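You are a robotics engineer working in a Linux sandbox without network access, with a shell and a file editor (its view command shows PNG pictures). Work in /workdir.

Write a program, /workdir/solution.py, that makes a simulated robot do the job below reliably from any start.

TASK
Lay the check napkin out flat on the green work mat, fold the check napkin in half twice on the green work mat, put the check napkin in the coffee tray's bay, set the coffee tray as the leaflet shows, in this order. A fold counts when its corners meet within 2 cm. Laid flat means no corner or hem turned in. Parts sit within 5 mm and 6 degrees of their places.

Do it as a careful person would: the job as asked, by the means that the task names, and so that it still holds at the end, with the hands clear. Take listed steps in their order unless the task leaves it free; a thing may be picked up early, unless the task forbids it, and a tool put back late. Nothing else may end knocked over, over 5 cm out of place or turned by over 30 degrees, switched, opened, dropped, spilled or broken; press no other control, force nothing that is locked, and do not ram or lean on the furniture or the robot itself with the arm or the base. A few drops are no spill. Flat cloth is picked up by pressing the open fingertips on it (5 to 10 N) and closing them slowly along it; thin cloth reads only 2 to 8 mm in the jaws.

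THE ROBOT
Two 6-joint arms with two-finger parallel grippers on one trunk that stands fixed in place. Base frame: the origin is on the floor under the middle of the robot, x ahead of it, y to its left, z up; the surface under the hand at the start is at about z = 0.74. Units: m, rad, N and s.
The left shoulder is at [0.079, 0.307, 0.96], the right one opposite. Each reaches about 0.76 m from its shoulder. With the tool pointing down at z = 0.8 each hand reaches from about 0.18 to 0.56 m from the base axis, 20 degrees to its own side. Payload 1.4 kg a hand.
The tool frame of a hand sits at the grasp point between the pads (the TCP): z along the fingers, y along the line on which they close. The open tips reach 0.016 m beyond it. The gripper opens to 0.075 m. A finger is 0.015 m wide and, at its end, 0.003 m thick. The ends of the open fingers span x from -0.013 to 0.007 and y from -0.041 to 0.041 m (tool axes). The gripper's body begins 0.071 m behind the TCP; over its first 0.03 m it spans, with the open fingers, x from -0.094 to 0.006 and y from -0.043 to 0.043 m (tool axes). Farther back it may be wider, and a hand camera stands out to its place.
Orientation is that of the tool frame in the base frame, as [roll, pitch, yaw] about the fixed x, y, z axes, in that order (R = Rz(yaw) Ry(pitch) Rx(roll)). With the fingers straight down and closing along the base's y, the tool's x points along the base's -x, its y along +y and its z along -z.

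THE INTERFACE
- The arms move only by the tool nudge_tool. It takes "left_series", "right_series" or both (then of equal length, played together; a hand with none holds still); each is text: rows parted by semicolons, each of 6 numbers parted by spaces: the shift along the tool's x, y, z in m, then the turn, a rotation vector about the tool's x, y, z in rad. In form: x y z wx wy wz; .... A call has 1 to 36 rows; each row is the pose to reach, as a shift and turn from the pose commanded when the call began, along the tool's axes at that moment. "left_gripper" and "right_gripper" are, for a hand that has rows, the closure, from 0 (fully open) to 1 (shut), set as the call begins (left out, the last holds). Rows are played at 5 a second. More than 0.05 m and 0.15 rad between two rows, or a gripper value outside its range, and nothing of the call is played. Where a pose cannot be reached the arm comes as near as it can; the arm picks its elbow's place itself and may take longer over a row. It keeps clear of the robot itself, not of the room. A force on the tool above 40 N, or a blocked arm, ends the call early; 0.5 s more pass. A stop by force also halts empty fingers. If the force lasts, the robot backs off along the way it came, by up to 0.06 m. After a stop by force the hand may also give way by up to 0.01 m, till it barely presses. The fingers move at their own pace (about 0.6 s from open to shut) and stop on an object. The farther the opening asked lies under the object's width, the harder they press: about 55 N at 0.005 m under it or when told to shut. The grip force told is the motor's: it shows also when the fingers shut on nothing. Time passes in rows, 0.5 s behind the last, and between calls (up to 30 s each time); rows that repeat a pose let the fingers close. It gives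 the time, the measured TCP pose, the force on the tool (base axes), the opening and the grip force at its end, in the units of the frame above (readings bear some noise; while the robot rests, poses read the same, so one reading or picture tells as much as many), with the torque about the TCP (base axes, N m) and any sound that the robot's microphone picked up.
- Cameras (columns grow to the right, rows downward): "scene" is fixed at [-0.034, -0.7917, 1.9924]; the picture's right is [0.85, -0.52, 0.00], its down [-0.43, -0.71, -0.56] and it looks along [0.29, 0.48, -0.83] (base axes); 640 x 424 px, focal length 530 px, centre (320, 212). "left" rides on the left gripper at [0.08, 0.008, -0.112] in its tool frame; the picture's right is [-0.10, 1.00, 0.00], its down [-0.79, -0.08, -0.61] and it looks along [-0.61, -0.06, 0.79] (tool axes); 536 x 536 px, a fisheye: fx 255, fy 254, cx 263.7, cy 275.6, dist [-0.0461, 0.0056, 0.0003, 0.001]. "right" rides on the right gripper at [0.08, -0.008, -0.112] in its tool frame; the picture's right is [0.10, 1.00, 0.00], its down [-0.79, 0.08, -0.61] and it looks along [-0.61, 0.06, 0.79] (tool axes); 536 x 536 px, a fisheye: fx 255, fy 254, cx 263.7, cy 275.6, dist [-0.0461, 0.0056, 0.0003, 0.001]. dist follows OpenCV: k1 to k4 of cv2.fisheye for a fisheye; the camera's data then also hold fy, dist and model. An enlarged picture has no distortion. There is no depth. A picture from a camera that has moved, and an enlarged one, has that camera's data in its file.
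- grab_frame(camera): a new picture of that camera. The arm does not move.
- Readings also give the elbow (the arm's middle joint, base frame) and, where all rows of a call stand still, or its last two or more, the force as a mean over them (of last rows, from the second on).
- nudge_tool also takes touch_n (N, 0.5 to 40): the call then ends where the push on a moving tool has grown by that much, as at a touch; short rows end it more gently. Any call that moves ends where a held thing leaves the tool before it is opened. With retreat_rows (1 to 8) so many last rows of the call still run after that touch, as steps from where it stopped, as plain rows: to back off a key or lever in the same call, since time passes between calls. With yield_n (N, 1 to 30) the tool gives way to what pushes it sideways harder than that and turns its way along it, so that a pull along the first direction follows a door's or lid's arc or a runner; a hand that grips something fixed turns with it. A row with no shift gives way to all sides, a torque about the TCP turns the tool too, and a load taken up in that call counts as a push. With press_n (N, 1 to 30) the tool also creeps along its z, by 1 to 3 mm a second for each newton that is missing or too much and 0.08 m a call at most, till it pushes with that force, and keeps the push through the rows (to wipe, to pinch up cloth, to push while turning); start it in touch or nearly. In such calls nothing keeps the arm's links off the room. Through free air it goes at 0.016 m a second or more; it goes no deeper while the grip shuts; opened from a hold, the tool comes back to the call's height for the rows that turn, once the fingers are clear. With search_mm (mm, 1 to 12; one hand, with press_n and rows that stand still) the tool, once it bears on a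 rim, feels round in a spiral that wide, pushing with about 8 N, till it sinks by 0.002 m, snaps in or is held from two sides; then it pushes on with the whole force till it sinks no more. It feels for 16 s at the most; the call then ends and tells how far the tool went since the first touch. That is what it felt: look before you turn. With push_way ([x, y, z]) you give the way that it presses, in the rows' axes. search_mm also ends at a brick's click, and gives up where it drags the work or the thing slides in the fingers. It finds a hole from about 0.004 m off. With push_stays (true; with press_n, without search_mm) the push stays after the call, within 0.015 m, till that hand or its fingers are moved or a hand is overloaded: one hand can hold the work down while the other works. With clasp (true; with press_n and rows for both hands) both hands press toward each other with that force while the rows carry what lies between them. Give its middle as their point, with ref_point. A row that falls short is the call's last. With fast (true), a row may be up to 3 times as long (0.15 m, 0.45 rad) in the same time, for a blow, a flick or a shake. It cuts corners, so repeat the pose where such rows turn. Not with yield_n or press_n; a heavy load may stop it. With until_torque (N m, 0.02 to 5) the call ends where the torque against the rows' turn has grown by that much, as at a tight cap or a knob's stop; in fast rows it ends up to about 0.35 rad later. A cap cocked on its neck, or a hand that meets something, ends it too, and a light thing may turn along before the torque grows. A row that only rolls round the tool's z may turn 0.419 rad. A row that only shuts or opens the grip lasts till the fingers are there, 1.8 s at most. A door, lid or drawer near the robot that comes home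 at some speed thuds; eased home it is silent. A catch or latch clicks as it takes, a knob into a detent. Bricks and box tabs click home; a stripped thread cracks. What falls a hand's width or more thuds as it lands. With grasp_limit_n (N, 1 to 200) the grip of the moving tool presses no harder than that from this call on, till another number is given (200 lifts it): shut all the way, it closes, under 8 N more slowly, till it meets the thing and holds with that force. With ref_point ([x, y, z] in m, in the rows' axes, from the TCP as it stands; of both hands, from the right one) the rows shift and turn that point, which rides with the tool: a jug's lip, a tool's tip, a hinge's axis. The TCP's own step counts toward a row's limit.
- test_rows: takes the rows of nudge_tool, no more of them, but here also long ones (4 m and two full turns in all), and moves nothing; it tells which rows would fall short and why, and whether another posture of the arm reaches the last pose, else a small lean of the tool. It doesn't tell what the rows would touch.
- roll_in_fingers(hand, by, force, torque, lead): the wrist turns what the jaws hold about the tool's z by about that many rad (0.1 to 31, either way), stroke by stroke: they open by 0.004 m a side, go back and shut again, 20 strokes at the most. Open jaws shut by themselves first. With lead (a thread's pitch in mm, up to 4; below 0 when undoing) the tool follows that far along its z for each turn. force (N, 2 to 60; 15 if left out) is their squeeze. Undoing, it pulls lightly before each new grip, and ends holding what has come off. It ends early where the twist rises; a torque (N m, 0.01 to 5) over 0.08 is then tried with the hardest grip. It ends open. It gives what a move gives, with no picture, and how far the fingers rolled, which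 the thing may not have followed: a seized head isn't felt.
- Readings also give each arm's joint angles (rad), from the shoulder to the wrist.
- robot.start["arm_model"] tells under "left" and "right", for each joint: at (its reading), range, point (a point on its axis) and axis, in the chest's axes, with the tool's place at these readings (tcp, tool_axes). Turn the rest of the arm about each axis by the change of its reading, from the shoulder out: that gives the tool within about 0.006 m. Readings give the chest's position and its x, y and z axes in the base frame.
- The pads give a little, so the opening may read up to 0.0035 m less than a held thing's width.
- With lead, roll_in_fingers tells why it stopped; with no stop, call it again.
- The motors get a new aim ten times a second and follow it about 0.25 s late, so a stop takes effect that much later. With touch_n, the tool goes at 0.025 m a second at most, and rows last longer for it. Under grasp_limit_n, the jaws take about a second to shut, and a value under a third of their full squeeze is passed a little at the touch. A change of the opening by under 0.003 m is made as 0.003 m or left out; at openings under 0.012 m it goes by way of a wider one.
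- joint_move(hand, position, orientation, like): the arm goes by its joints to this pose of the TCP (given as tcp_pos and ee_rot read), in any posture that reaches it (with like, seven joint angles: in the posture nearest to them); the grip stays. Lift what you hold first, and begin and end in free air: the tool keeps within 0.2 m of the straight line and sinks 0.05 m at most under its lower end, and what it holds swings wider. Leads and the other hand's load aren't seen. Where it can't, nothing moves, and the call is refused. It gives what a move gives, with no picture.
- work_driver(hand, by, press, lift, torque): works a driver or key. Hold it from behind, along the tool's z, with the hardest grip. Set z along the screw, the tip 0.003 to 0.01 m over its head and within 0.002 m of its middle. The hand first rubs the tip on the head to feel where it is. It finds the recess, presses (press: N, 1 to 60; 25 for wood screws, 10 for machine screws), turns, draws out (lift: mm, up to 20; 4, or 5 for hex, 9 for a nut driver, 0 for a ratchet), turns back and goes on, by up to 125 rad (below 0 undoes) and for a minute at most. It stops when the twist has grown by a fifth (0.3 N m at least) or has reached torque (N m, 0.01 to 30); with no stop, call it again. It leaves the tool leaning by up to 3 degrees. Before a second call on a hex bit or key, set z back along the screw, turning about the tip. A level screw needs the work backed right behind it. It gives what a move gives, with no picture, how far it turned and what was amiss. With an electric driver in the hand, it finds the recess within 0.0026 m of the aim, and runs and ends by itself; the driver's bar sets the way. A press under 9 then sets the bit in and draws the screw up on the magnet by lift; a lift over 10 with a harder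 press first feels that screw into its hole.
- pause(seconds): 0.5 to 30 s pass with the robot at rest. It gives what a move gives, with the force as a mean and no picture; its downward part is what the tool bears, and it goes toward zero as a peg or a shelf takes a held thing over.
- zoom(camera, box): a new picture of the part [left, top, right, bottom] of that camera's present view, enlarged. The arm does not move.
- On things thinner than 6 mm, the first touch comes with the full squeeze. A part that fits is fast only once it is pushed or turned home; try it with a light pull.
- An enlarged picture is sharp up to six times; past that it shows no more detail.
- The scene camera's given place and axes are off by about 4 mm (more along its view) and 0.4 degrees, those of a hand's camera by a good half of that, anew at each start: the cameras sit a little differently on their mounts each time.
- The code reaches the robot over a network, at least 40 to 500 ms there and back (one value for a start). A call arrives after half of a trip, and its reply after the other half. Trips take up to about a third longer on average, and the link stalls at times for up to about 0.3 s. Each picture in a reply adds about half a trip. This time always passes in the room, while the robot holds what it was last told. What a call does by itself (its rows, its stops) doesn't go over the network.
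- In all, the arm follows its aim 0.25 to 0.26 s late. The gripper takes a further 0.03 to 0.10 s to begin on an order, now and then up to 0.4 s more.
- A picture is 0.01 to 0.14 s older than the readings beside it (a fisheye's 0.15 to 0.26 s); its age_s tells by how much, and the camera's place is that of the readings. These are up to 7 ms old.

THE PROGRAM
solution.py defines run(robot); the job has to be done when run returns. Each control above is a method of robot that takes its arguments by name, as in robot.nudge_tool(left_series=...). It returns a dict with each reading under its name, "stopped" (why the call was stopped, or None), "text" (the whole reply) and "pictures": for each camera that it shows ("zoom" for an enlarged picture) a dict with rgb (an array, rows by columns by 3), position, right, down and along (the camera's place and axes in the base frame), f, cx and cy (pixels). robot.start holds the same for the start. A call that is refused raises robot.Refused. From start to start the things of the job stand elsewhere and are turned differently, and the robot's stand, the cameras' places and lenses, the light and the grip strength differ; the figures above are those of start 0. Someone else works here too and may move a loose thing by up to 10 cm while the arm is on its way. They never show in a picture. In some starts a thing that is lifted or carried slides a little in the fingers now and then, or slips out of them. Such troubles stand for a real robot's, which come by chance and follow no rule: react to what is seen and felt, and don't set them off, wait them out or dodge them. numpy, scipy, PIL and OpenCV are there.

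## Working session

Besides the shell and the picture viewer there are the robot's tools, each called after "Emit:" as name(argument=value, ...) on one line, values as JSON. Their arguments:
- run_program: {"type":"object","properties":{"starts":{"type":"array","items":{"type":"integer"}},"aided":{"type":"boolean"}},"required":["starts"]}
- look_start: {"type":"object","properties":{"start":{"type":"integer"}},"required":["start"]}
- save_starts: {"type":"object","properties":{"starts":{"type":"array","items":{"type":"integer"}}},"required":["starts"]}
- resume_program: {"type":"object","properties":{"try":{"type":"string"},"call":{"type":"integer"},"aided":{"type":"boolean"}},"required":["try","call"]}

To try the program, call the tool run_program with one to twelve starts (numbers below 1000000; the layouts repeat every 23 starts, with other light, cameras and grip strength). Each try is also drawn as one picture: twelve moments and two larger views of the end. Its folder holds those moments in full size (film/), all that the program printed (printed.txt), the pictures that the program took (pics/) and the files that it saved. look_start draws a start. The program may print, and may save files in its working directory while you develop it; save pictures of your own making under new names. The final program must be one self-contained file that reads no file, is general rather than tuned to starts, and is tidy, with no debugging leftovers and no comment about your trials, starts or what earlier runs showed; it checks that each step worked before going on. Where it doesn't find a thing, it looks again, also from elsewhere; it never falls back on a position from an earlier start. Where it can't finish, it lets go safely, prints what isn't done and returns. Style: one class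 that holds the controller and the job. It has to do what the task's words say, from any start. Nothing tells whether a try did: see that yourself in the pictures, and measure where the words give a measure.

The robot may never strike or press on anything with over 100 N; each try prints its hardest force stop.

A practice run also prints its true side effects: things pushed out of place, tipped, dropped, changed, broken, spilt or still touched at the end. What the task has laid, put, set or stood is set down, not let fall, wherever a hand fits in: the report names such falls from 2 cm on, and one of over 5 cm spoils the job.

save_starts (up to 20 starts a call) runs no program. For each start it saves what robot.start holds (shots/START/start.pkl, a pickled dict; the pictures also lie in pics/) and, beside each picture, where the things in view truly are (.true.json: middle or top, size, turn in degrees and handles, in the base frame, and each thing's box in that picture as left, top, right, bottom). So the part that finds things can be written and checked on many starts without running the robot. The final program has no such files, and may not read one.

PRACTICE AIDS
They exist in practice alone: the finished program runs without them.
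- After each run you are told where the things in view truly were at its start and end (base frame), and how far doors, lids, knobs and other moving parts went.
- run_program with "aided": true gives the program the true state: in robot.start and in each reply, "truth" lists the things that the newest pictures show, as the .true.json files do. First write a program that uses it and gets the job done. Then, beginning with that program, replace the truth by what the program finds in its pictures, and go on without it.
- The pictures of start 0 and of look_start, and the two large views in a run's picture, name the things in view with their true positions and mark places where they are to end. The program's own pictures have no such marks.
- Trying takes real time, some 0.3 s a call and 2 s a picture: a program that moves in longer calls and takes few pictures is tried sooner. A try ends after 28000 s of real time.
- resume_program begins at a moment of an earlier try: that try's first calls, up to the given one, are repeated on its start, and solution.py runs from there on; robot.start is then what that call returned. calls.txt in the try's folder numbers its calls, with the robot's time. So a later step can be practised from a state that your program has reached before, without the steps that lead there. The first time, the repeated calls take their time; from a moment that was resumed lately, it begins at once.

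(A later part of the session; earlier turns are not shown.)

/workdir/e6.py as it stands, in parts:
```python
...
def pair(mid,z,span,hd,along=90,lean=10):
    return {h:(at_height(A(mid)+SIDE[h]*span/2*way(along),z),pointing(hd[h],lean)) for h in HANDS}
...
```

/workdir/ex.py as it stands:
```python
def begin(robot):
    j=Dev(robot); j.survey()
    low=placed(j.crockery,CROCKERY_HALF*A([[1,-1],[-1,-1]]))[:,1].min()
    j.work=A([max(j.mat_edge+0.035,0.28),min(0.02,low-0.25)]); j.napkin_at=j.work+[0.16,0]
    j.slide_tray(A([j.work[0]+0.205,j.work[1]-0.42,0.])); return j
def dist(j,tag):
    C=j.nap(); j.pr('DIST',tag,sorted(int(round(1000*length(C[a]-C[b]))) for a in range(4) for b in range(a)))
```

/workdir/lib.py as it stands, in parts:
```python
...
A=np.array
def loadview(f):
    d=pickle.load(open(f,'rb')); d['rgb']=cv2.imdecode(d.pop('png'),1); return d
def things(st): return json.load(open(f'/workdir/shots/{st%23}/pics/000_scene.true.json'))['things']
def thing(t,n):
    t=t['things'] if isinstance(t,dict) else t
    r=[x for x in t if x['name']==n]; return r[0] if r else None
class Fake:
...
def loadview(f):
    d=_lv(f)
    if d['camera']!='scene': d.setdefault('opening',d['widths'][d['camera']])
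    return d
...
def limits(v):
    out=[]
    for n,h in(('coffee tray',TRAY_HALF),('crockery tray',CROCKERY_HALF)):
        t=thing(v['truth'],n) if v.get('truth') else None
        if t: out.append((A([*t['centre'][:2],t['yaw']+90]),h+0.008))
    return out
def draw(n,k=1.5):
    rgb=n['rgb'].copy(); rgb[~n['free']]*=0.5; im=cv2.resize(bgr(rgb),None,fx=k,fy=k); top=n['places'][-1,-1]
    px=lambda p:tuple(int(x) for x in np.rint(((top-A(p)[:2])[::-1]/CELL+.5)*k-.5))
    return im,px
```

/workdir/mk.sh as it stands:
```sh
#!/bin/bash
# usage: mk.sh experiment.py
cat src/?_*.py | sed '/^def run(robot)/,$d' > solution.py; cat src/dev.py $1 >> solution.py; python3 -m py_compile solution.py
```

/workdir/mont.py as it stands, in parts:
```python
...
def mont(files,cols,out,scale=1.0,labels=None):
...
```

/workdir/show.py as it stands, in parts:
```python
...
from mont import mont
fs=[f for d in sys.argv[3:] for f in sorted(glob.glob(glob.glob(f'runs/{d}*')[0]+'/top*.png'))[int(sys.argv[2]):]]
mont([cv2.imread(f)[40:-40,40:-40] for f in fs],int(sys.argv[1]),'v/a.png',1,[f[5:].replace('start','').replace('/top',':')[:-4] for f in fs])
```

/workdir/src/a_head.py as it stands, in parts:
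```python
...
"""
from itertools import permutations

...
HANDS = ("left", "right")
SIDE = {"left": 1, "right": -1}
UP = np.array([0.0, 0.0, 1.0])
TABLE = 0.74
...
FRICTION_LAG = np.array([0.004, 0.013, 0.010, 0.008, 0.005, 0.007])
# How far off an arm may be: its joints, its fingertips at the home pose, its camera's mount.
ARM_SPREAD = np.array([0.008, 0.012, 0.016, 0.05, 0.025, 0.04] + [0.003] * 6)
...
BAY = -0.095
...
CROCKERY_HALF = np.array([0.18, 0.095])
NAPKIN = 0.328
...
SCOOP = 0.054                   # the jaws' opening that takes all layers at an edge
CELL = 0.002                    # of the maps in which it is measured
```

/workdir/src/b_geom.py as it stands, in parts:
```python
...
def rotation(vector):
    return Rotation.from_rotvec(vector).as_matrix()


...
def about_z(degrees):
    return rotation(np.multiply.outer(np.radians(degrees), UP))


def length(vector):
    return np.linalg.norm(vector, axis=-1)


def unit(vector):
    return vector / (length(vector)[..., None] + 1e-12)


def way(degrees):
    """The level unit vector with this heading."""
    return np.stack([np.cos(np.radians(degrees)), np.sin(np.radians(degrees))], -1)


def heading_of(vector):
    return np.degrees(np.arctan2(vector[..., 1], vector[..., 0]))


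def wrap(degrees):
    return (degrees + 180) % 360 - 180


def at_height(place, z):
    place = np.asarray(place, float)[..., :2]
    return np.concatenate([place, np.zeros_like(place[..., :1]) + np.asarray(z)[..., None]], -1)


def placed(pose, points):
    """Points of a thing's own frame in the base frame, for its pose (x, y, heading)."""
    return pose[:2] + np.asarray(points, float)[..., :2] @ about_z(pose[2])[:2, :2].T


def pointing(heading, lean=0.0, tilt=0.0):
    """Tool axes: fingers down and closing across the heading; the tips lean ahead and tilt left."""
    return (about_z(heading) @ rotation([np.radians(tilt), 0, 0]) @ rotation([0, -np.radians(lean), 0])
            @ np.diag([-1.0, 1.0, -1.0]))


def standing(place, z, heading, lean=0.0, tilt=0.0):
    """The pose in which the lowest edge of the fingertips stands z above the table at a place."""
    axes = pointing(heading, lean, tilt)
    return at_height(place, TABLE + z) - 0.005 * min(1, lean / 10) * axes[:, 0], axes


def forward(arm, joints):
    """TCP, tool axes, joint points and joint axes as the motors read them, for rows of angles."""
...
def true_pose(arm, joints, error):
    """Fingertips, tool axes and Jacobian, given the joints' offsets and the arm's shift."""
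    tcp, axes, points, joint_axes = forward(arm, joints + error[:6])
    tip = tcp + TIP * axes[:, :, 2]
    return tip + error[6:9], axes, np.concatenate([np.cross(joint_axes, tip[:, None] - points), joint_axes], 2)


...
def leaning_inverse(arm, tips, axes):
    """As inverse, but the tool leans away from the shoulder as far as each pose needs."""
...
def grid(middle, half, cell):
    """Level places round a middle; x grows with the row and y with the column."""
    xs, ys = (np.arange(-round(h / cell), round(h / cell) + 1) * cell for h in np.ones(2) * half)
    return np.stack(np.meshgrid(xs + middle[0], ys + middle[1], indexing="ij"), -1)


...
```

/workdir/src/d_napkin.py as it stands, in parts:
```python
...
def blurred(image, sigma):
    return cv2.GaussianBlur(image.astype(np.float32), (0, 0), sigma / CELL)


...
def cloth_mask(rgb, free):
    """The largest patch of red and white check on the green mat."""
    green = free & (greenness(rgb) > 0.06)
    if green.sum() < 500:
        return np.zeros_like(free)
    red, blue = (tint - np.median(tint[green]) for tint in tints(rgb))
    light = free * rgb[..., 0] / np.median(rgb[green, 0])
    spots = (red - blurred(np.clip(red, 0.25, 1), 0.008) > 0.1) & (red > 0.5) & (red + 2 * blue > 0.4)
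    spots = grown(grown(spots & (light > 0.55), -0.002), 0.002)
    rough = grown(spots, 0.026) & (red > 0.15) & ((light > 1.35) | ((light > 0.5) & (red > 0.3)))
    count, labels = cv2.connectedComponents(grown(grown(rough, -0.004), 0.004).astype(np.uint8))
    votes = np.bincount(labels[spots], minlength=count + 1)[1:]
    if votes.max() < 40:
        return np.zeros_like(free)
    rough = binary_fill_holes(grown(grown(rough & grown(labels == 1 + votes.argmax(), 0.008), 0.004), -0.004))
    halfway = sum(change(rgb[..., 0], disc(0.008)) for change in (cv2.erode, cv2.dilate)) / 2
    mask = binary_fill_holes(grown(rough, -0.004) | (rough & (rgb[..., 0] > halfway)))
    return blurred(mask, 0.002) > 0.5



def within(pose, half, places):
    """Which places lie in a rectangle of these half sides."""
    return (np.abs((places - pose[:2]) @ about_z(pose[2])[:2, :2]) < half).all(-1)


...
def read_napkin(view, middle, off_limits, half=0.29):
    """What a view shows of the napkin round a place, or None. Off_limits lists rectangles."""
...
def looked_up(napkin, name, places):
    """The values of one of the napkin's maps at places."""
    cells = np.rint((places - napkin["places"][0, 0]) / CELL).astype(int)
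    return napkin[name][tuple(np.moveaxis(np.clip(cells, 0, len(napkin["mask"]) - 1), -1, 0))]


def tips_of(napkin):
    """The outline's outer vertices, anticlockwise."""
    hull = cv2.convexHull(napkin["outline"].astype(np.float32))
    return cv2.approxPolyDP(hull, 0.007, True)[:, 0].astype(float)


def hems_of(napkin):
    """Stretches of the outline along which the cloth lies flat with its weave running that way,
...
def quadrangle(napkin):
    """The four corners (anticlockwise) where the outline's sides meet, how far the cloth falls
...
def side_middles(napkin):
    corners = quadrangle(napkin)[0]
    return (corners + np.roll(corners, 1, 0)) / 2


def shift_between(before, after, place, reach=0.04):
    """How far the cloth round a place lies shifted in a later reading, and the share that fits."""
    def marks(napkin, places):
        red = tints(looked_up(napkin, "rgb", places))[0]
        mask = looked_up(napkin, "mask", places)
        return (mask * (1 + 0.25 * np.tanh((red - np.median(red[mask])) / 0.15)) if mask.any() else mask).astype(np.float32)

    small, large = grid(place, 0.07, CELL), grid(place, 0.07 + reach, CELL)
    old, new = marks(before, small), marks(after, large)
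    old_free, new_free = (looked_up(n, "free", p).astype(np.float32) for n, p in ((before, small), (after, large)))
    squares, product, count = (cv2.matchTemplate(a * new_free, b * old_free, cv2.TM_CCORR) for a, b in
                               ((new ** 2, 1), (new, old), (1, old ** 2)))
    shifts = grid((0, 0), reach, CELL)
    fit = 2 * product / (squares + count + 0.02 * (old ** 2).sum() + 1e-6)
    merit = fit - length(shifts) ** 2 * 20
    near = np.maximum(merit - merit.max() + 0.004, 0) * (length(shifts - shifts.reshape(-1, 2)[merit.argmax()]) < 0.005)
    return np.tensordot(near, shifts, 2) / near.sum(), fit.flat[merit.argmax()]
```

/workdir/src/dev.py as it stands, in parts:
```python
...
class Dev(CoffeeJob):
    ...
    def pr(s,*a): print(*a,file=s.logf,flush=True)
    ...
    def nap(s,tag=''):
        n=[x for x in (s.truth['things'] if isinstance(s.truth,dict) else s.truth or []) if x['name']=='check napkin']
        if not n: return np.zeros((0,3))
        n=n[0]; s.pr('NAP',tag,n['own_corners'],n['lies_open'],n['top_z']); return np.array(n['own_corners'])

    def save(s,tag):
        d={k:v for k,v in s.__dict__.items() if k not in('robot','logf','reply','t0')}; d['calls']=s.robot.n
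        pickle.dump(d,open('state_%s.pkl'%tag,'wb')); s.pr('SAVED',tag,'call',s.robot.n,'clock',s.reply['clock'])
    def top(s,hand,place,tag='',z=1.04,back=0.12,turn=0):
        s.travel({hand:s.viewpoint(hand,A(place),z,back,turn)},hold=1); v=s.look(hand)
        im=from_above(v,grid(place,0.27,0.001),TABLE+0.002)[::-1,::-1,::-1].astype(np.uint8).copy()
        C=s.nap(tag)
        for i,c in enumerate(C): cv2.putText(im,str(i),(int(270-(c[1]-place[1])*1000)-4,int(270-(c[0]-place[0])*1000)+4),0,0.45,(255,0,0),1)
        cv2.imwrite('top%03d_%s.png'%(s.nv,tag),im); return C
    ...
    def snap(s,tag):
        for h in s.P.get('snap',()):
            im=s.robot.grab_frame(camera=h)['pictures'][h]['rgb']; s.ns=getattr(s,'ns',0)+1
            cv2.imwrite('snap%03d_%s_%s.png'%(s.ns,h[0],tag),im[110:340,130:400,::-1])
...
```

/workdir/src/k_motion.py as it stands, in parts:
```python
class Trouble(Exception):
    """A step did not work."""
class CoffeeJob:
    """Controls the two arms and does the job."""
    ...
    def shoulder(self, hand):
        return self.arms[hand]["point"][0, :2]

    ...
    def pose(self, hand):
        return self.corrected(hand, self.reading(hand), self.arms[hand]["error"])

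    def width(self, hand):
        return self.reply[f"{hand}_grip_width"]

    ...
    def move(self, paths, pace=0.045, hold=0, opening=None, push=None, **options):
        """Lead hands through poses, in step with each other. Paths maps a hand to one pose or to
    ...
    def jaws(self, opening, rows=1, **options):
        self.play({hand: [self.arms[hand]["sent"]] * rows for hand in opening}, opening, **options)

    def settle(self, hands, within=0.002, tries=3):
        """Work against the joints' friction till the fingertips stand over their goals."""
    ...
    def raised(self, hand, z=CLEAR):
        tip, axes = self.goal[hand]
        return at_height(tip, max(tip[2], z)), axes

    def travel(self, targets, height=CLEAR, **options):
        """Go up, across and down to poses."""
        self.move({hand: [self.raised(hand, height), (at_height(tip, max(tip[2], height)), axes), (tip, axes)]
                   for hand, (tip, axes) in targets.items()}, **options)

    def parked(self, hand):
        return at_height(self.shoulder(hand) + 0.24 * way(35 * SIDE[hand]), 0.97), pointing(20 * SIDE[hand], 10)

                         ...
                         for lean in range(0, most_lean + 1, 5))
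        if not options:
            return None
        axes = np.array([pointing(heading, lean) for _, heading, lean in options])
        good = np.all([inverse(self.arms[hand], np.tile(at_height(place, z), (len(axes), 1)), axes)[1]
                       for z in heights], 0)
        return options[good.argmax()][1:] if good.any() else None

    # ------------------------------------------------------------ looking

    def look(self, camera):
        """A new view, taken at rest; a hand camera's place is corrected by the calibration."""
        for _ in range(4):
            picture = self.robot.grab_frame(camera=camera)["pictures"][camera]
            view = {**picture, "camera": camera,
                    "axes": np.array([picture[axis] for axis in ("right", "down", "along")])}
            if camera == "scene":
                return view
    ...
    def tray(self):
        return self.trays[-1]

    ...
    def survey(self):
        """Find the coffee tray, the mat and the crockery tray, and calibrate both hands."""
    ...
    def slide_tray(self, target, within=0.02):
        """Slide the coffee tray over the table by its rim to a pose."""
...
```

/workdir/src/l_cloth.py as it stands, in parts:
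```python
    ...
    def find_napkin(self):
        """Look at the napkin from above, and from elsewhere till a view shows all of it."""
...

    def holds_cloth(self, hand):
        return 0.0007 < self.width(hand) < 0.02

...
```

View /workdir/v/a.png

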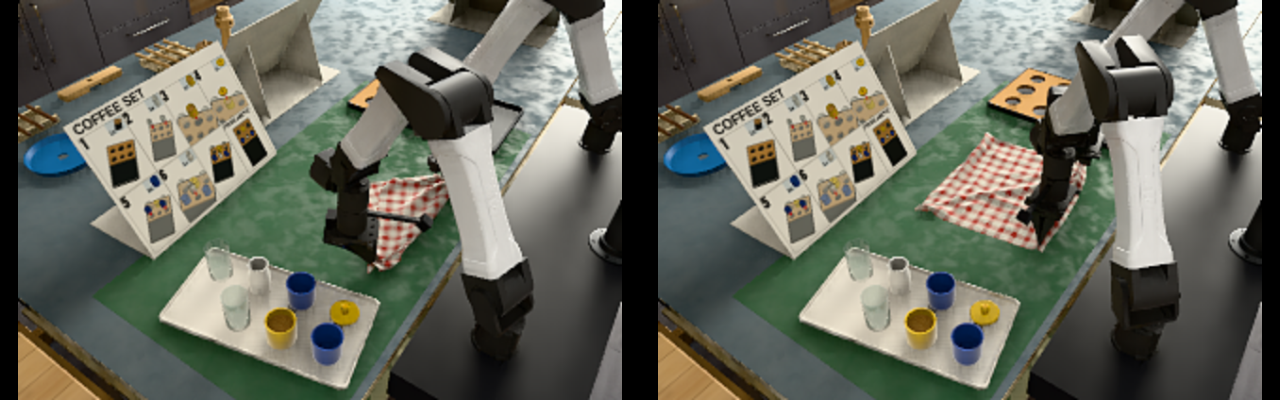

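```bash
cd /workdir && cp -r src src_bak1 && python3 - <<'EOF'
s=open('src/a_head.py').read()
s=s.replace('''# How far off''','''# Balls (x, y, z, radius) that cover a hand, from the fingertips and in the tool's axes.
BULK = np.array([[-0.015, 0, -0.04, 0.028], [-0.065, 0, -0.085, 0.035], [-0.044, 0, -0.1, 0.055],
                 [-0.044, 0, -0.16, 0.045], [-0.044, 0, -0.21, 0.055], [0.08, 0, -0.128, 0.028]])
# How far off''')
s=s.replace("from itertools import permutations","from itertools import permutations, product")
s=s.replace("CELL = 0.002 ","PLEAT = 0.049                   # how much of the cloth they gather there\nCELL = 0.002 ")
open('src/a_head.py','w').write(s)
for f in('src/b_geom.py','src/d_napkin.py'):
    s=open(f).read(); s=s.replace('squares, product','squares, overlap').replace('* product /','* overlap /'); open(f,'w').write(s)
s=open('src/k_motion.py').read()
s=s.replace('''    # ------------------------------------------------------------ looking
''','''    def room(self, poses):
        """How far the arms in these poses stay from each other and from the crockery."""
        balls = []
        for hand, (tip, axes) in poses.items():
            joints = leaning_inverse(self.arms[hand], tip[None], axes[None])[0]
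            tip, axes, _ = true_pose(self.arms[hand], joints, self.arms[hand]["error"])
            elbow, wrist = forward(self.arms[hand], joints)[2][0, 2:4]
            balls.append(np.r_[np.c_[tip + BULK[:, :3] @ axes[0].T, BULK[:, 3]],
                               np.c_[np.linspace(elbow, wrist, 6), np.full(6, 0.045)]])
        every = np.vstack(balls)
        beyond = np.c_[np.abs(unplaced(self.crockery, every)) - CROCKERY_HALF + 0.02, every[:, 2] - TABLE - 0.082]
        gaps = [length(np.maximum(beyond, 0)) - every[:, 3]]
        gaps += [length(a[:, None, :3] - b[:, :3]) - a[:, None, 3] - b[:, 3] for a, b in permutations(balls, 2)]
        return min(gap.min() for gap in gaps)

    # ------------------------------------------------------------ looking
''')
open('src/k_motion.py','w').write(s)
s=open('src/b_geom.py').read()
s=s.replace('''def pointing(''','''def unplaced(pose, points):
    """Points of the base frame in a thing's own frame."""
    return (np.asarray(points, float)[..., :2] - pose[:2]) @ about_z(pose[2])[:2, :2]


def pointing(''')
open('src/b_geom.py','w').write(s)
s=open('src/d_napkin.py').read()
s=s.replace("(np.abs((places - pose[:2]) @ about_z(pose[2])[:2, :2]) < half)","(np.abs(unplaced(pose, places)) < half)").replace("return blurred(mask, 0.002) > 0.5\n\n\n\n","return blurred(mask, 0.002) > 0.5\n\n\n")
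s=s.replace("grid(place, 0.07, CELL), grid(place, 0.07 + reach, CELL)","grid(place, 0.08, CELL), grid(place, 0.08 + reach, CELL)")
open('src/d_napkin.py','w').write(s)
s=open('src/l_cloth.py').read()
head=s[:s.index('    def holds_cloth')]
open('src/l_cloth.py','w').write(head+'''    def refined(self, hand, napkin, place):
        """A place on the napkin, corrected by a close look from the hand that hovers over it."""
        closer = self.read_napkin(self.look(hand), place, 0.14)
        shift, fit = shift_between(napkin, closer, place + 0.012 * self.goal[hand][1][:2, 0] * -1) if closer else (np.zeros(2), 0)
        self.pr("SHIFT", hand, shift, fit)
        if fit < 0.7 or length(shift) > 0.03:
            raise Trouble("the napkin has moved")
        return place + shift

    def holds_cloth(self, hand):
        return 0.0007 < self.width(hand) < 0.02

    def pinch(self, napkin, grips, opening=0.04, slide=None):
        """Pinch up the napkin; grips maps a hand to (place, heading, lean[, tilt]). With a slide
        the hand moves by that while it closes, so that one fingertip stays where it is.
        Gives the grips as corrected by a close look."""
        def at(z, share=0.0):
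            return {hand: standing(place + (0 if slide is None else share * slide), z, *stance)
                    for hand, (place, *stance) in grips.items()}

        self.travel(at(0.085), opening=dict.fromkeys(grips, opening), hold=1)
        grips = {hand: (self.refined(hand, napkin, place), *stance) for hand, (place, *stance) in grips.items()}
        self.move(at(0.022), pace=0.03)
        self.settle(grips, within=0.002, tries=2)
        pressing = dict.fromkeys(grips, -self.P.get("press", 7) * UP)
        self.move(at(0.002), pace=0.015, push=pressing)
        self.snap("press")
        for share in () if slide is None else (0.25, 0.5, 0.75, 1):
            self.move(at(0.002, share), push=pressing, slips=True)
            self.jaws(dict.fromkeys(grips, (1 - share) * opening), grasp_limit_n=30, slips=True)
        for limit in (30, 200):
            self.jaws(dict.fromkeys(grips, 0), grasp_limit_n=limit, slips=True)
        self.snap("shut")
        self.move(at(0.012, 1), pace=0.01, slips=True)
        self.pr("W", [self.width(hand) for hand in grips])
        if not all(map(self.holds_cloth, grips)):
            self.move(at(0.004, 1), pace=0.01)
            self.let_go()
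            raise Trouble("a pinch came up empty")
        return grips

    def scoop(self, napkin, edge, inward, tilt):
        """Take all layers at an edge: one fingertip holds them down while the other, set on the
        mat beside them, pushes them up against it. Gives the place of the grip."""
        grip = (edge + (PLEAT - SCOOP / 2) * inward, heading_of(inward) - 90, 0, tilt)
        self.pinch(napkin, {"right": grip}, SCOOP, SCOOP / 2 * inward)
        return self.goal["right"][0][:2]

    def let_go(self, opening=0.04):
        self.jaws(dict.fromkeys(HANDS, opening))
        self.snap("open")
        self.move({hand: self.raised(hand) for hand in HANDS})

    def span(self):
        return length(self.pose("left")[0] - self.pose("right")[0])

    def held(self, grips, middle, z, span, along=90):
        """Both hands' poses, with the line from the right to the left one turned to a heading."""
        turn = wrap(along - heading_of(grips["left"][0] - grips["right"][0]))
        poses = {}
        for hand, (_, heading, _) in grips.items():
            place = middle + SIDE[hand] * span / 2 * way(along)
            bearing = heading_of(place - self.shoulder(hand))
            heading = bearing + np.clip(wrap(heading - bearing) + turn, -103, 103)
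            facing = -SIDE[hand] * way(along) @ way(heading)
            poses[hand] = at_height(place, TABLE + z), pointing(heading, 10 + facing * np.clip(250 * (0.24 - span), 0, 25))
        return poses

    def lay(self, grips, start, end, drop, span, tilt, opening):
        """Lay what hangs by its drop from both hands, drawing it from one place to another. The
        fingertips tilt ahead, so that a hem can't roll under, or back, so that a fold lies even."""
        run, back = length(end - start), unit(start - end)
        low = max(run - drop - 0.05, 0)
        steps = [(run, drop + 0.015, 0), (run - 0.03, drop - 0.015, 0), (low + 0.058, 0.055, 1),
                 (low + 0.008, 0.02, 1), (0.004, 0.012, 1), (0, 0.006, 1)]
        poses = [{hand: (tip, rotation(share * np.radians(tilt) * np.cross(UP, np.r_[back, 0])) @ axes)
                  for hand, (tip, axes) in self.held(grips, end + s * back, z, span).items()}
                 for s, z, share in steps]
        self.move(poses[0], pace=0.035, hold=3)
        self.move({hand: [pose[hand] for pose in poses[1:]] for hand in HANDS}, pace=0.028)
        self.snap("down")
        self.let_go(opening)

    def grips_near(self, hand, napkin, tip, line):
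        """Grips on a tip of the outline, as (cost, (place, heading, lean)). A pinch takes best
        where it closes along the weave with both fingertips on the cloth."""
        places = napkin["places"][napkin["mask"] & (length(napkin["places"] - tip) < 0.06)]
        places = places[np.argsort(length(places - tip))]
        weave = looked_up(napkin, "weave", places).mean()
        inward = unit(places.mean(0) - tip)
        options = [(tip + 0.02 * inward, heading_of(inward) + turn, cost)
                   for turn, cost in ((0, 50), (180, 55), (45, 75), (-45, 75), (90, 90), (-90, 90))]
        for heading in np.degrees(np.angle(weave)) / 4 + np.arange(0, 360, 90) if abs(weave) > 0.4 else ():
            feet = placed(np.r_[0, 0, heading], [[-0.006, 0.02], [0.01, 0.02], [-0.006, -0.02], [0.01, -0.02]])
            fits = looked_up(napkin, "depth", places[:, None] + feet).min(1) > 0.005
            if fits.any() and length(places[fits.argmax()] - tip) < 0.048:
                options.append((places[fits.argmax()], heading, 12 * abs(np.sin(np.radians(heading - line)))))
        grips = []
        for place, heading, cost in sorted(options, key=lambda option: option[2]):
            stance = len(grips) < 3 and self.stance(
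                hand, place, [(heading + turn, abs(turn)) for turn in (0, 10, -10)], most_lean=40)
            for lean in (stance[1], stance[1] + 20) if stance else ():
                if lean <= 40:
                    grips.append((cost + 0.7 * lean, (place, stance[0], lean)))
        return grips

    def plan_spreading(self, napkin, tried):
        """Grips on both ends of a hem or, if none shows, of the napkin's longest reach, and
        whether most of the cloth then hangs on the robot's side of them. Stretches near the
        places in tried come last."""
        pairs = []
        for worth, start, end in hems_of(napkin):
            if all(abs(wrap(heading_of(end - start) - heading_of(b - a))) > 25 for _, a, b in pairs):
                lack = max(0.2 - length(end - start), 0) * unit(end - start)
                room = looked_up(napkin, "depth", np.array([start - lack, end + lack]) + 0.02 * about_z(90)[:2, :2] @ unit(end - start))
                pairs.append((worth, start - lack, end) if room[0] > room[1] else (worth, start, end + lack))
        pairs += sorted(((0.3 * length(end - start) - 0.2, start, end) for start, end in permutations(tips_of(napkin), 2)
                         if end[1] < start[1]), key=lambda pair: -pair[0])[:6]
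        plans = []
        for (worth, start, end), swap in product(pairs, (False, True)):
            tips = dict(zip(HANDS, (end, start) if swap else (start, end)))
            line = heading_of(tips["left"] - tips["right"])
            merit = 500 * worth - 0.2 * abs(line - 90) - sum(
                70 * (length((start + end) / 2 - place) < 0.07) for place in tried)
            if abs(wrap(line - 90)) > 105 or plans and merit < max(plans)[0]:
                continue
            choices = product(*(self.grips_near(hand, napkin, tips[hand], line) for hand in HANDS))
            for cost, _, grips in sorted((a + b, i, {"left": left, "right": right})
                                         for i, ((a, left), (b, right)) in enumerate(choices)):
                span = length(grips["left"][0] - grips["right"][0])
                if span > 0.12 and min(self.room({hand: standing(place, 0.0, *stance) for hand, (place, *stance) in grips.items()}),
                       self.room(self.held(grips, self.work + [0.15, 0], 0.33, span - 0.02))) > 0.01:
                    plans.append((merit - 0.3 * cost, len(plans), grips, swap and worth > 0))
                    self.pr("  plan", round(merit - 0.3 * cost), round(worth, 3), swap, round(cost), [(g[0].round(3), round(g[1]), g[2]) for g in grips.values()])
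                    break
        if not plans:
            raise Trouble("the napkin is out of reach")
        return max(plans)[2:]

    def spread(self, napkin, grips, away):
        """Lift the napkin by two grips, draw it taut between them and lay it down again.
        Gives the middle of the edge that was held."""
        left, right = (grips[hand][0] for hand in HANDS)
        extent = (napkin["outline"] - (left + right) / 2) @ unit(left - right)
        lack = max(0.29 - length(left - right), 0) / 2
        near, middle = self.work - [0, np.clip((extent.min() + extent.max()) / 2, -lack, lack)]
        grips = self.pinch(napkin, grips)
        ends = (max(near - 0.035, 0.22), max(near + 0.295, 0.55)) if away else (near + 0.36, near + 0.026)
        start, end = np.array([[x, middle] for x in ends])
        over = np.array([near + 0.15, middle])
        span = min(length(left - right) - 0.02, 0.27)
        self.travel(self.held(grips, over, 0.335, span), height=TABLE + 0.15, pace=0.035)
        while span < 0.34 and span - self.span() < 0.007:
            span += 0.015
            self.move(self.held(grips, over, 0.335, span))
        self.pr("SPAN", span, self.span())
        self.nap("hang")
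        self.lay(grips, start, end, 0.30, self.span() - self.P.get("slack", 0.004), self.P.get("tilt", 30), 0.04)
        self.napkin_at = self.work + [NAPKIN / 2, 0]
        return end

    def lies_flat(self, napkin):
        corners, short, stray = quadrangle(napkin)
        sides = length(corners - np.roll(corners, 1, 0))
        skew = length(corners[0] - corners[2]) - length(corners[1] - corners[3])
        self.pr("QUAD area %.2f" % napkin["area"], corners.round(3).tolist(), "short", short.round(3), "stray %.3f" % stray, "sides", sides.round(3), "skew %.3f" % skew)
        return short.max() < 0.009 and stray < 0.009 and np.abs(sides - NAPKIN).max() < 0.016

    def flatten(self):
        tried = []
        for _ in range(self.P.get("passes", 12)):
            napkin = self.find_napkin()
            if self.lies_flat(napkin):
                return napkin
            grips, away = self.plan_spreading(napkin, tried)
            try:
                tried = [self.spread(napkin, grips, away)]
            except Trouble as trouble:
                self.pr("FAILED", trouble)
                tried.append((grips["left"][0] + grips["right"][0]) / 2)
                self.let_go()
        raise Trouble("the napkin doesn't lie flat")

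    def fold_lengthwise(self, napkin):
        """Pinch up both ends of the middle line, lift the napkin by them and lay it down double."""
        middles = side_middles(napkin)
        first = (middles @ way(90)).argmax()
        line = heading_of(middles[first] - middles[first - 2])
        grips = self.pinch(napkin, {hand: (middles[first - 1 + SIDE[hand]] - SIDE[hand] * 0.012 * way(line),
                                           line + 90 + 90 * SIDE[hand], 10) for hand in HANDS})
        left, right = (self.goal[hand][0][:2] for hand in HANDS)
        span = length(left - right)
        self.move(self.held(grips, (left + right) / 2, 0.205, span, line), pace=0.025)
        self.pr("SPAN", span, self.span())
        self.nap("hang")
        self.lay(grips, self.fold_at + [0.255, 0], self.fold_at, 0.175, span, -25, 0.02)
        self.napkin_at = self.fold_at + [NAPKIN / 4, 0]

    def fold_over(self, napkin):
        """Carry the right end of the doubled napkin over onto its left end and stroke it out."""
        hand = "right"
        start, end = sorted(side_middles(napkin), key=lambda middle: middle[1])[::3]
        across = unit(end - start)
        heading = heading_of(across) - 90
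        landing = end - PLEAT * across
        self.travel({hand: standing(landing, 0.085, heading), "left": self.parked("left")}, opening={hand: SCOOP}, hold=1)
        landing = self.refined(hand, napkin, landing) + self.P.get("over", 0.002) * across
        grip = self.scoop(napkin, start, across, 2)
        radius = length(landing - grip) / 2
        self.move({hand: [standing(grip + (1 - np.cos(angle)) / 2 * (landing - grip),
                                   0.012 + 0.85 * radius * np.sin(angle) ** 1.3, heading)
                          for angle in np.radians([15, 35, 60, 90, 120, 145, 165, 180])]}, pace=0.02)
        self.snap("down")
        self.nap("down")
        self.jaws({hand: 0.05})
        lean = self.stance(hand, landing + 0.07 * across, [(heading, 0)], (TABLE + 0.02,))[1]
        self.move({hand: [standing(landing + (0.025 + ahead) * across, z, heading, lean * min(1, (ahead + 0.025) / 0.05))
                          for ahead, z in ((-0.01, 0.014), (0.005, 0.022), (0.025, 0.024), (0.04, 0.016), (0.042, 0.005))]},
                  pace=0.015)
        self.snap("swept")
        self.move({hand: self.raised(hand)})
        self.napkin_at = end - NAPKIN / 4 * across

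    def put_in_bay(self, napkin):
        """Take the folded napkin by its last fold and draw it over the rim into the bay."""
        hand = "right"
        fold, hems = sorted(side_middles(napkin), key=lambda middle: middle[1])[::3]
        grip = self.scoop(napkin, fold, unit(hems - fold), 4)
        bay, heading = placed(self.tray, [BAY, 0]), self.tray[2]
        end = bay - (NAPKIN / 4 - PLEAT) * way(heading + 90)
        self.move({hand: [(at_height(grip, TABLE + 0.06), self.goal[hand][1])] + [
            standing(end + back * way(heading + 90), z, heading) for back, z in ((0.19, 0.06), (0.04, 0.06), (0, 0.026))]},
            pace=0.022)
        self.jaws({hand: 0.06})
        self.move({hand: self.raised(hand)})
''')
open('ex.py','w').write('''def lay_out(j):
    low=placed(j.crockery,CROCKERY_HALF*A([[1,-1],[-1,-1]]))[:,1].min()
    j.work=A([max(j.mat_edge+0.035,0.28),min(0.0,low-0.25)]); j.napkin_at=j.work+[0.16,0]
    x=max(j.mat_edge+0.03,0.305); j.fold_at=A([x,min(j.work[1],np.sqrt(.512**2-(x+.066)**2)-.415)])
def begin(robot):
    j=Dev(robot); j.survey(); lay_out(j)
    j.slide_tray(A([j.work[0]+0.205,min(j.work[1]-0.42,j.fold_at[1]-.37),0.])); return j
def dist(j,tag):
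    C=j.nap(); j.pr('DIST',tag,sorted(int(round(1000*length(C[a]-C[b]))) for a in range(4) for b in range(a)))
def rel(j,tag):
    C=j.nap(); j.pr('REL',tag,(1000*(C-C.mean(0))).round().astype(int).tolist()); dist(j,tag)
''')
EOF
cat > t24.py <<'EOF'
from lib import *
import sys,time
CoffeeJob.pr=lambda s,*a:None
ims=[];names=[]
for r in sys.argv[1:]:
    r,*only=r.split(':'); d=glob.glob(f'runs/{r}*')[0]; st=int(d.split('start')[1])
    for f in sorted(glob.glob(d+'/view*.pkl')):
        if only and str(int(f[-7:-4])) not in only: continue
        v=loadview(f)
        if v.get('by')!='find_napkin' or not v.get('truth'): continue
        t=thing(v['truth'],'check napkin')
        n=read_napkin(v,A(t['centre'][:2]),limits(v),.25)
        j=CoffeeJob(Fake(st%23)); c=thing(things(st),'crockery tray'); j.crockery=A([*c['centre'][:2],c['yaw']+90]); j.work=A([.3,0])
        im,px=draw(n,1.1); t0=time.time()
        try:
            g,away=j.plan_spreading(n,[])
            for k,(p,h,l) in g.items():
                col=(255,0,0) if k=='left' else (0,0,0)
                for sg in(1,-1): cv2.line(im,px(p+sg*.02*way(h+90)-.006*way(h)),px(p+sg*.02*way(h+90)+.01*way(h)),col,2)
                cv2.line(im,px(p),px(p-(.02+.001*l)*way(h)),col,1)
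            lab='%s %.1fs'%('away' if away else 'to',time.time()-t0)
        except Trouble as e: lab='none'
        ims.append(im); names.append(r[:3]+':'+f[-7:-4]+' '+lab)
print(len(ims)); mont(ims[:30],6,'v/a.png',1,names[:30])
EOF
python3 t24.py 056:9:12:19:22:25:28 016_start0:9:12:15:33 017_start11 019_start6 019_start14 016_start12 && python3 - <<'EOF'
from lib import *
j=CoffeeJob(Fake(3)); j.crockery=A([.423,.388,12])
for l,r in(((A([0.324,0.18]),-66,0),(A([0.494,0.022]),-38,35)),((A([0.303,0.204]),-76,0),(A([.5,.012]),-39,35)),((A([.4,.05]),-90,28),(A([.4,-.05]),90,28)),((A([.4,.05]),-90,35),(A([.4,-.05]),90,35)),((A([.45,.145]),-90,10),(A([.45,-.145]),90,10))):
    print(j.room({'left':standing(l[0],0,*l[1:]),'right':standing(r[0],0,*r[1:])}))
EOF
```

```text
10
-0.016415703691942184
0.018001079001263267
-0.013802473438056247
0.01282674686290583
0.05253161761566316
```

View /workdir/v/a.png

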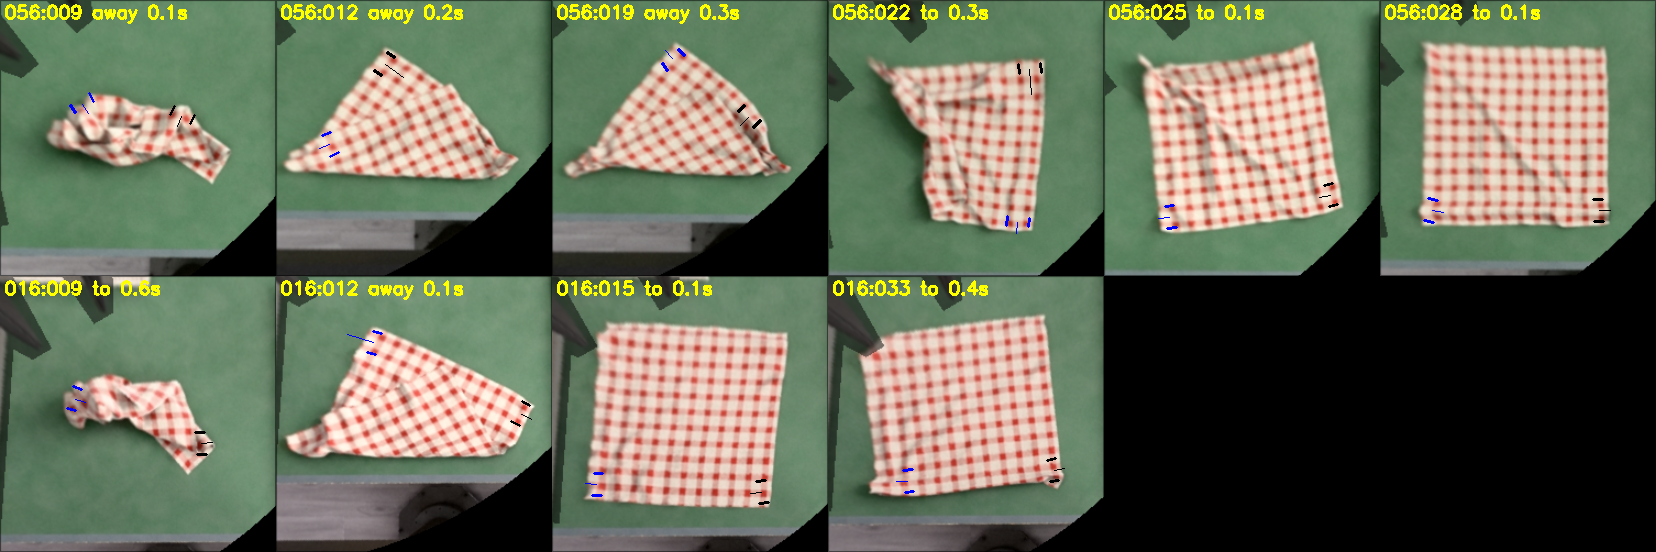

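```bash
cd /workdir && sed -i 's/for worth, start, end in hems_of(napkin):/for worth, start, end in hems_of(napkin) if napkin["area"] > 0.37 else ():/' src/l_cloth.py && cat > e.py <<'EOF'
def run(robot):
    j=begin(robot); j.P={'passes':7}
    try:
        n=j.flatten(); j.fold_lengthwise(n); n=j.find_napkin(); rel(j,'fold1'); j.lies_flat(n); j.P={'snap':('right',)}
        j.fold_over(n); n=j.find_napkin(); rel(j,'fold2'); j.lies_flat(n)
        j.put_in_bay(n); j.top('right',placed(j.tray,[BAY,0]),'bay'); rel(j,'bay'); j.save('bay')
    except Trouble as t: j.pr('END',t)
EOF
cat ex.py e.py > e10.py; ./mk.sh e10.py
cat > tops.py <<'EOF'
import cv2,glob,sys,numpy as np,os
K=float(os.environ.get('K',.5)); rows=[]
for d in sorted(x for a in sys.argv[1:] for x in glob.glob(f'runs/{a}*')):
    fs=sorted(glob.glob(d+'/top*.png'))[-int(os.environ.get('N',9)):]; r=[]
    for f in fs:
        im=cv2.imread(f); m=int(im.shape[0]*.1); im=cv2.resize(im[m:-m,m:-m],(int(380*K),)*2,interpolation=cv2.INTER_AREA); cv2.putText(im,d.split('start')[1]+':'+f.split('top')[1][:-4],(2,12),0,.42,(0,255,255),1); r.append(im)
    if r: rows.append(np.hstack(r))
W=max(r.shape[1] for r in rows); cv2.imwrite('v/a.png',np.vstack([np.pad(r,((0,0),(0,W-r.shape[1]),(0,0))) for r in rows]))
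EOF
```

```text
(no output)
```

Emit:
run_program(starts=[0,6,11,14,17], aided=true)

```text
start 0: the program ran to its end; ended at 301 s after 184 calls; force stops 0; side effects: none; picture: runs/064_start0/film.png
truly, at the start (base frame, m): check napkin middle [0.481, -0.065, 0.763], its own corners [[0.52, 0.063, 0.743], [0.489, -0.054, 0.74], [0.372, -0.16, 0.741], [0.527, -0.074, 0.751]], 20% lying open; coffee tray's bay top [0.476, -0.371, 0.746], turned -75.0 degrees; coffee tray middle [0.567, -0.346, 0.75], turned -75.0 degrees; blue coffee beaker middle [0.34, 0.325, 0.771], turned -94.0 degrees; blue coffee beaker middle [0.419, 0.234, 0.771], turned -94.0 degrees; cream pourer middle [0.504, 0.229, 0.778], turned -94.0 degrees; small tumbler middle [0.51, 0.313, 0.782], turned -94.0 degrees; small tumbler middle [0.589, 0.223, 0.782], turned -94.0 degrees; yellow sugar pot middle [0.425, 0.319, 0.77], turned -94.0 degrees; sugar pot lid middle [0.335, 0.24, 0.759], turned -94.0 degrees; crockery tray middle [0.465, 0.274, 0.746], turned -94.0 degrees
truly, at the end (base frame, m): check napkin middle [0.453, -0.077, 0.742], its own corners [[0.291, 0.09, 0.741], [0.618, 0.082, 0.741], [0.612, -0.243, 0.741], [0.293, -0.234, 0.741]], 93% lying open; green work mat top [0.52, -0.05, 0.74], turned 0.0 degrees; coffee tray's bay top [0.413, -0.492, 0.746], turned -89.0 degrees; coffee tray middle [0.508, -0.489, 0.75], turned -89.0 degrees; blue coffee beaker middle [0.34, 0.325, 0.771], turned -94.0 degrees; blue coffee beaker middle [0.419, 0.234, 0.771], turned -94.0 degrees; cream pourer middle [0.504, 0.229, 0.778], turned -94.0 degrees; small tumbler middle [0.51, 0.313, 0.782], turned -94.0 degrees; small tumbler middle [0.589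, 0.223, 0.782], turned -94.0 degrees; yellow sugar pot middle [0.425, 0.319, 0.77], turned -94.0 degrees; sugar pot lid middle [0.335, 0.24, 0.759], turned -94.0 degrees; crockery tray middle [0.465, 0.274, 0.746], turned -94.0 degrees

start 6: the program ran to its end; ended at 260 s after 154 calls; force stops 0; side effects: none; picture: runs/064_start6/film.png
truly, at the start (base frame, m): check napkin middle [0.481, -0.065, 0.763], its own corners [[0.52, 0.063, 0.743], [0.489, -0.054, 0.74], [0.372, -0.16, 0.741], [0.527, -0.074, 0.751]], 20% lying open; green work mat top [0.52, -0.05, 0.74], turned 0.0 degrees; coffee tray's bay top [0.478, -0.372, 0.746], turned -104.0 degrees; coffee tray middle [0.57, -0.395, 0.75], turned -104.0 degrees; blue coffee beaker middle [0.364, 0.262, 0.771], turned -82.0 degrees; blue coffee beaker middle [0.459, 0.189, 0.771], turned -82.0 degrees; cream pourer middle [0.543, 0.2, 0.778], turned -82.0 degrees; small tumbler middle [0.532, 0.285, 0.782], turned -82.0 degrees; small tumbler middle [0.628, 0.212, 0.782], turned -82.0 degrees; yellow sugar pot middle [0.448, 0.273, 0.77], turned -82.0 degrees; sugar pot lid middle [0.375, 0.178, 0.759], turned -82.0 degrees; crockery tray middle [0.496, 0.237, 0.746], turned -82.0 degrees
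truly, at the end (base frame, m): check napkin middle [0.439, -0.137, 0.742], its own corners [[0.255, 0.012, 0.741], [0.547, -0.012, 0.751], [0.616, -0.277, 0.741], [0.297, -0.319, 0.741]], 94% lying open; green work mat top [0.52, -0.05, 0.74], turned 0.0 degrees; coffee tray's bay top [0.395, -0.548, 0.746], turned -88.0 degrees; coffee tray middle [0.49, -0.545, 0.75], turned -88.0 degrees; blue coffee beaker middle [0.364, 0.262, 0.771], turned -82.0 degrees; blue coffee beaker middle [0.459, 0.189, 0.771], turned -82.0 degrees; cream pourer middle [0.543, 0.2, 0.778], turned -82.0 degrees; small tumbler middle [0.532, 0.285, 0.782], turned -82.0 degrees; small tumbler middle [0.628, 0.212, 0.782], turned -82.0 degrees; yellow sugar pot middle [0.448, 0.273, 0.77], turned -82.0 degrees; sugar pot lid middle [0.375, 0.178, 0.759], turned -82.0 degrees; coffee tray leaflet middle [0.819, 0.102, 0.873], turned -88.0 degrees; crockery tray middle [0.496, 0.237, 0.746], turned -82.0 degrees; pasta tree leaflet middle [0.961, -0.34, 0.873], turned 90.0 degrees

start 11: the program ran to its end; ended at 422 s after 244 calls; force stops 0; side effects: none; picture: runs/064_start11/film.png
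truly, at the start (base frame, m): check napkin middle [0.481, 0.135, 0.763], its own corners [[0.52, 0.263, 0.743], [0.489, 0.146, 0.74], [0.372, 0.04, 0.741], [0.527, 0.126, 0.751]], 20% lying open; coffee tray's bay top [0.445, -0.223, 0.746], turned -86.0 degrees; coffee tray middle [0.539, -0.217, 0.75], turned -86.0 degrees; blue coffee beaker middle [0.324, 0.537, 0.771], turned -85.0 degrees; blue coffee beaker middle [0.417, 0.46, 0.771], turned -85.0 degrees; cream pourer middle [0.501, 0.468, 0.778], turned -85.0 degrees; small tumbler middle [0.494, 0.552, 0.782], turned -85.0 degrees; small tumbler middle [0.586, 0.475, 0.782], turned -85.0 degrees; yellow sugar pot middle [0.409, 0.544, 0.77], turned -85.0 degrees; sugar pot lid middle [0.332, 0.452, 0.759], turned -85.0 degrees; crockery tray middle [0.455, 0.506, 0.746], turned -85.0 degrees
truly, at the end (base frame, m): check napkin middle [0.397, -0.407, 0.752], its own corners [[0.46, -0.312, 0.754], [0.478, -0.324, 0.747], [0.464, -0.321, 0.755], [0.473, -0.349, 0.752]], 26% lying open; green work mat top [0.52, 0.15, 0.74], turned 0.0 degrees; coffee tray's bay top [0.403, -0.425, 0.746], turned -88.0 degrees; coffee tray middle [0.498, -0.422, 0.75], turned -88.0 degrees; blue coffee beaker middle [0.324, 0.537, 0.771], turned -85.0 degrees; blue coffee beaker middle [0.417, 0.46, 0.771], turned -85.0 degrees; cream pourer middle [0.501, 0.468, 0.778], turned -85.0 degrees; small tumbler middle [0.494, 0.552, 0.782], turned -85.0 degrees; small tumbler middle [0.586, 0.475, 0.782], turned -85.0 degrees; yellow sugar pot middle [0.409, 0.544, 0.77], turned -85.0 degrees; sugar pot lid middle [0.332, 0.452, 0.759], turned -85.0 degrees; crockery tray middle [0.455, 0.506, 0.746], turned -85.0 degrees

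start 14: the program ran to its end; ended at 208 s after 135 calls; force stops 0; side effects: none; picture: runs/064_start14/film.png
truly, at the start (base frame, m): check napkin middle [0.531, 0.035, 0.763], its own corners [[0.57, 0.163, 0.743], [0.539, 0.046, 0.74], [0.422, -0.06, 0.741], [0.577, 0.026, 0.751]], 20% lying open; coffee tray's bay top [0.512, -0.258, 0.746], turned -87.0 degrees; coffee tray middle [0.607, -0.253, 0.75], turned -87.0 degrees; blue coffee beaker middle [0.39, 0.456, 0.771], turned -92.0 degrees; blue coffee beaker middle [0.471, 0.367, 0.771], turned -92.0 degrees; cream pourer middle [0.556, 0.364, 0.778], turned -92.0 degrees; small tumbler middle [0.559, 0.449, 0.782], turned -92.0 degrees; small tumbler middle [0.641, 0.36, 0.782], turned -92.0 degrees; yellow sugar pot middle [0.475, 0.452, 0.77], turned -92.0 degrees; sugar pot lid middle [0.386, 0.371, 0.759], turned -92.0 degrees; crockery tray middle [0.515, 0.408, 0.746], turned -92.0 degrees
truly, at the end (base frame, m): check napkin middle [0.449, -0.449, 0.752], its own corners [[0.499, -0.354, 0.747], [0.512, -0.356, 0.748], [0.531, -0.353, 0.75], [0.504, -0.391, 0.764]], 26% lying open; green work mat top [0.57, 0.05, 0.74], turned 0.0 degrees; coffee tray's bay top [0.448, -0.462, 0.746], turned -89.0 degrees; coffee tray middle [0.543, -0.46, 0.75], turned -89.0 degrees; blue coffee beaker middle [0.39, 0.456, 0.771], turned -92.0 degrees; blue coffee beaker middle [0.471, 0.367, 0.771], turned -92.0 degrees; cream pourer middle [0.556, 0.364, 0.778], turned -92.0 degrees; small tumbler middle [0.559, 0.449, 0.782], turned -92.0 degrees; small tumbler middle [0.641, 0.36, 0.782], turned -92.0 degrees; yellow sugar pot middle [0.475, 0.452, 0.77], turned -92.0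 degrees; sugar pot lid middle [0.386, 0.371, 0.759], turned -92.0 degrees; crockery tray middle [0.515, 0.408, 0.746], turned -92.0 degrees

start 17: the program ran to its end; ended at 234 s after 154 calls; force stops 0; side effects: none; picture: runs/064_start17/film.png
truly, at the start (base frame, m): check napkin middle [0.47, -0.014, 0.759], its own corners [[0.5, 0.118, 0.741], [0.49, -0.004, 0.74], [0.372, -0.095, 0.749], [0.499, -0.02, 0.778]], 22% lying open; green work mat top [0.52, 0.0, 0.74], turned 0.0 degrees; coffee tray's bay top [0.519, -0.213, 0.746], turned -89.0 degrees; coffee tray middle [0.614, -0.212, 0.75], turned -89.0 degrees; blue coffee beaker middle [0.322, 0.309, 0.771], turned -86.0 degrees; blue coffee beaker middle [0.412, 0.23, 0.771], turned -86.0 degrees; cream pourer middle [0.497, 0.235, 0.778], turned -86.0 degrees; small tumbler middle [0.491, 0.32, 0.782], turned -86.0 degrees; small tumbler middle [0.581, 0.24, 0.782], turned -86.0 degrees; yellow sugar pot middle [0.407, 0.315, 0.77], turned -86.0 degrees; sugar pot lid middle [0.327, 0.225, 0.759], turned -86.0 degrees; crockery tray middle [0.452, 0.275, 0.746], turned -86.0 degrees
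truly, at the end (base frame, m): check napkin middle [0.476, -0.042, 0.745], its own corners [[0.417, 0.079, 0.744], [0.572, 0.0, 0.742], [0.622, -0.216, 0.741], [0.294, -0.166, 0.741]], 74% lying open; green work mat top [0.52, 0.0, 0.74], turned 0.0 degrees; coffee tray's bay top [0.414, -0.494, 0.746], turned -88.0 degrees; coffee tray middle [0.509, -0.491, 0.75], turned -88.0 degrees; blue coffee beaker middle [0.322, 0.309, 0.771], turned -86.0 degrees; blue coffee beaker middle [0.412, 0.23, 0.771], turned -86.0 degrees; cream pourer middle [0.497, 0.235, 0.778], turned -86.0 degrees; small tumbler middle [0.491, 0.32, 0.782], turned -86.0 degrees; small tumbler middle [0.581, 0.24, 0.782], turned -86.0 degrees; yellow sugar pot middle [0.407, 0.315, 0.77], turned -86.0 degrees; sugar pot lid middle [0.327, 0.225, 0.759], turned -86.0 degrees; coffee tray leaflet middle [0.854, 0.166, 0.873], turned -92.0 degrees; crockery tray middle [0.452, 0.275, 0.746], turned -86.0 degrees; pasta tree leaflet middle [0.961, -0.29, 0.873], turned 90.0 degrees
```

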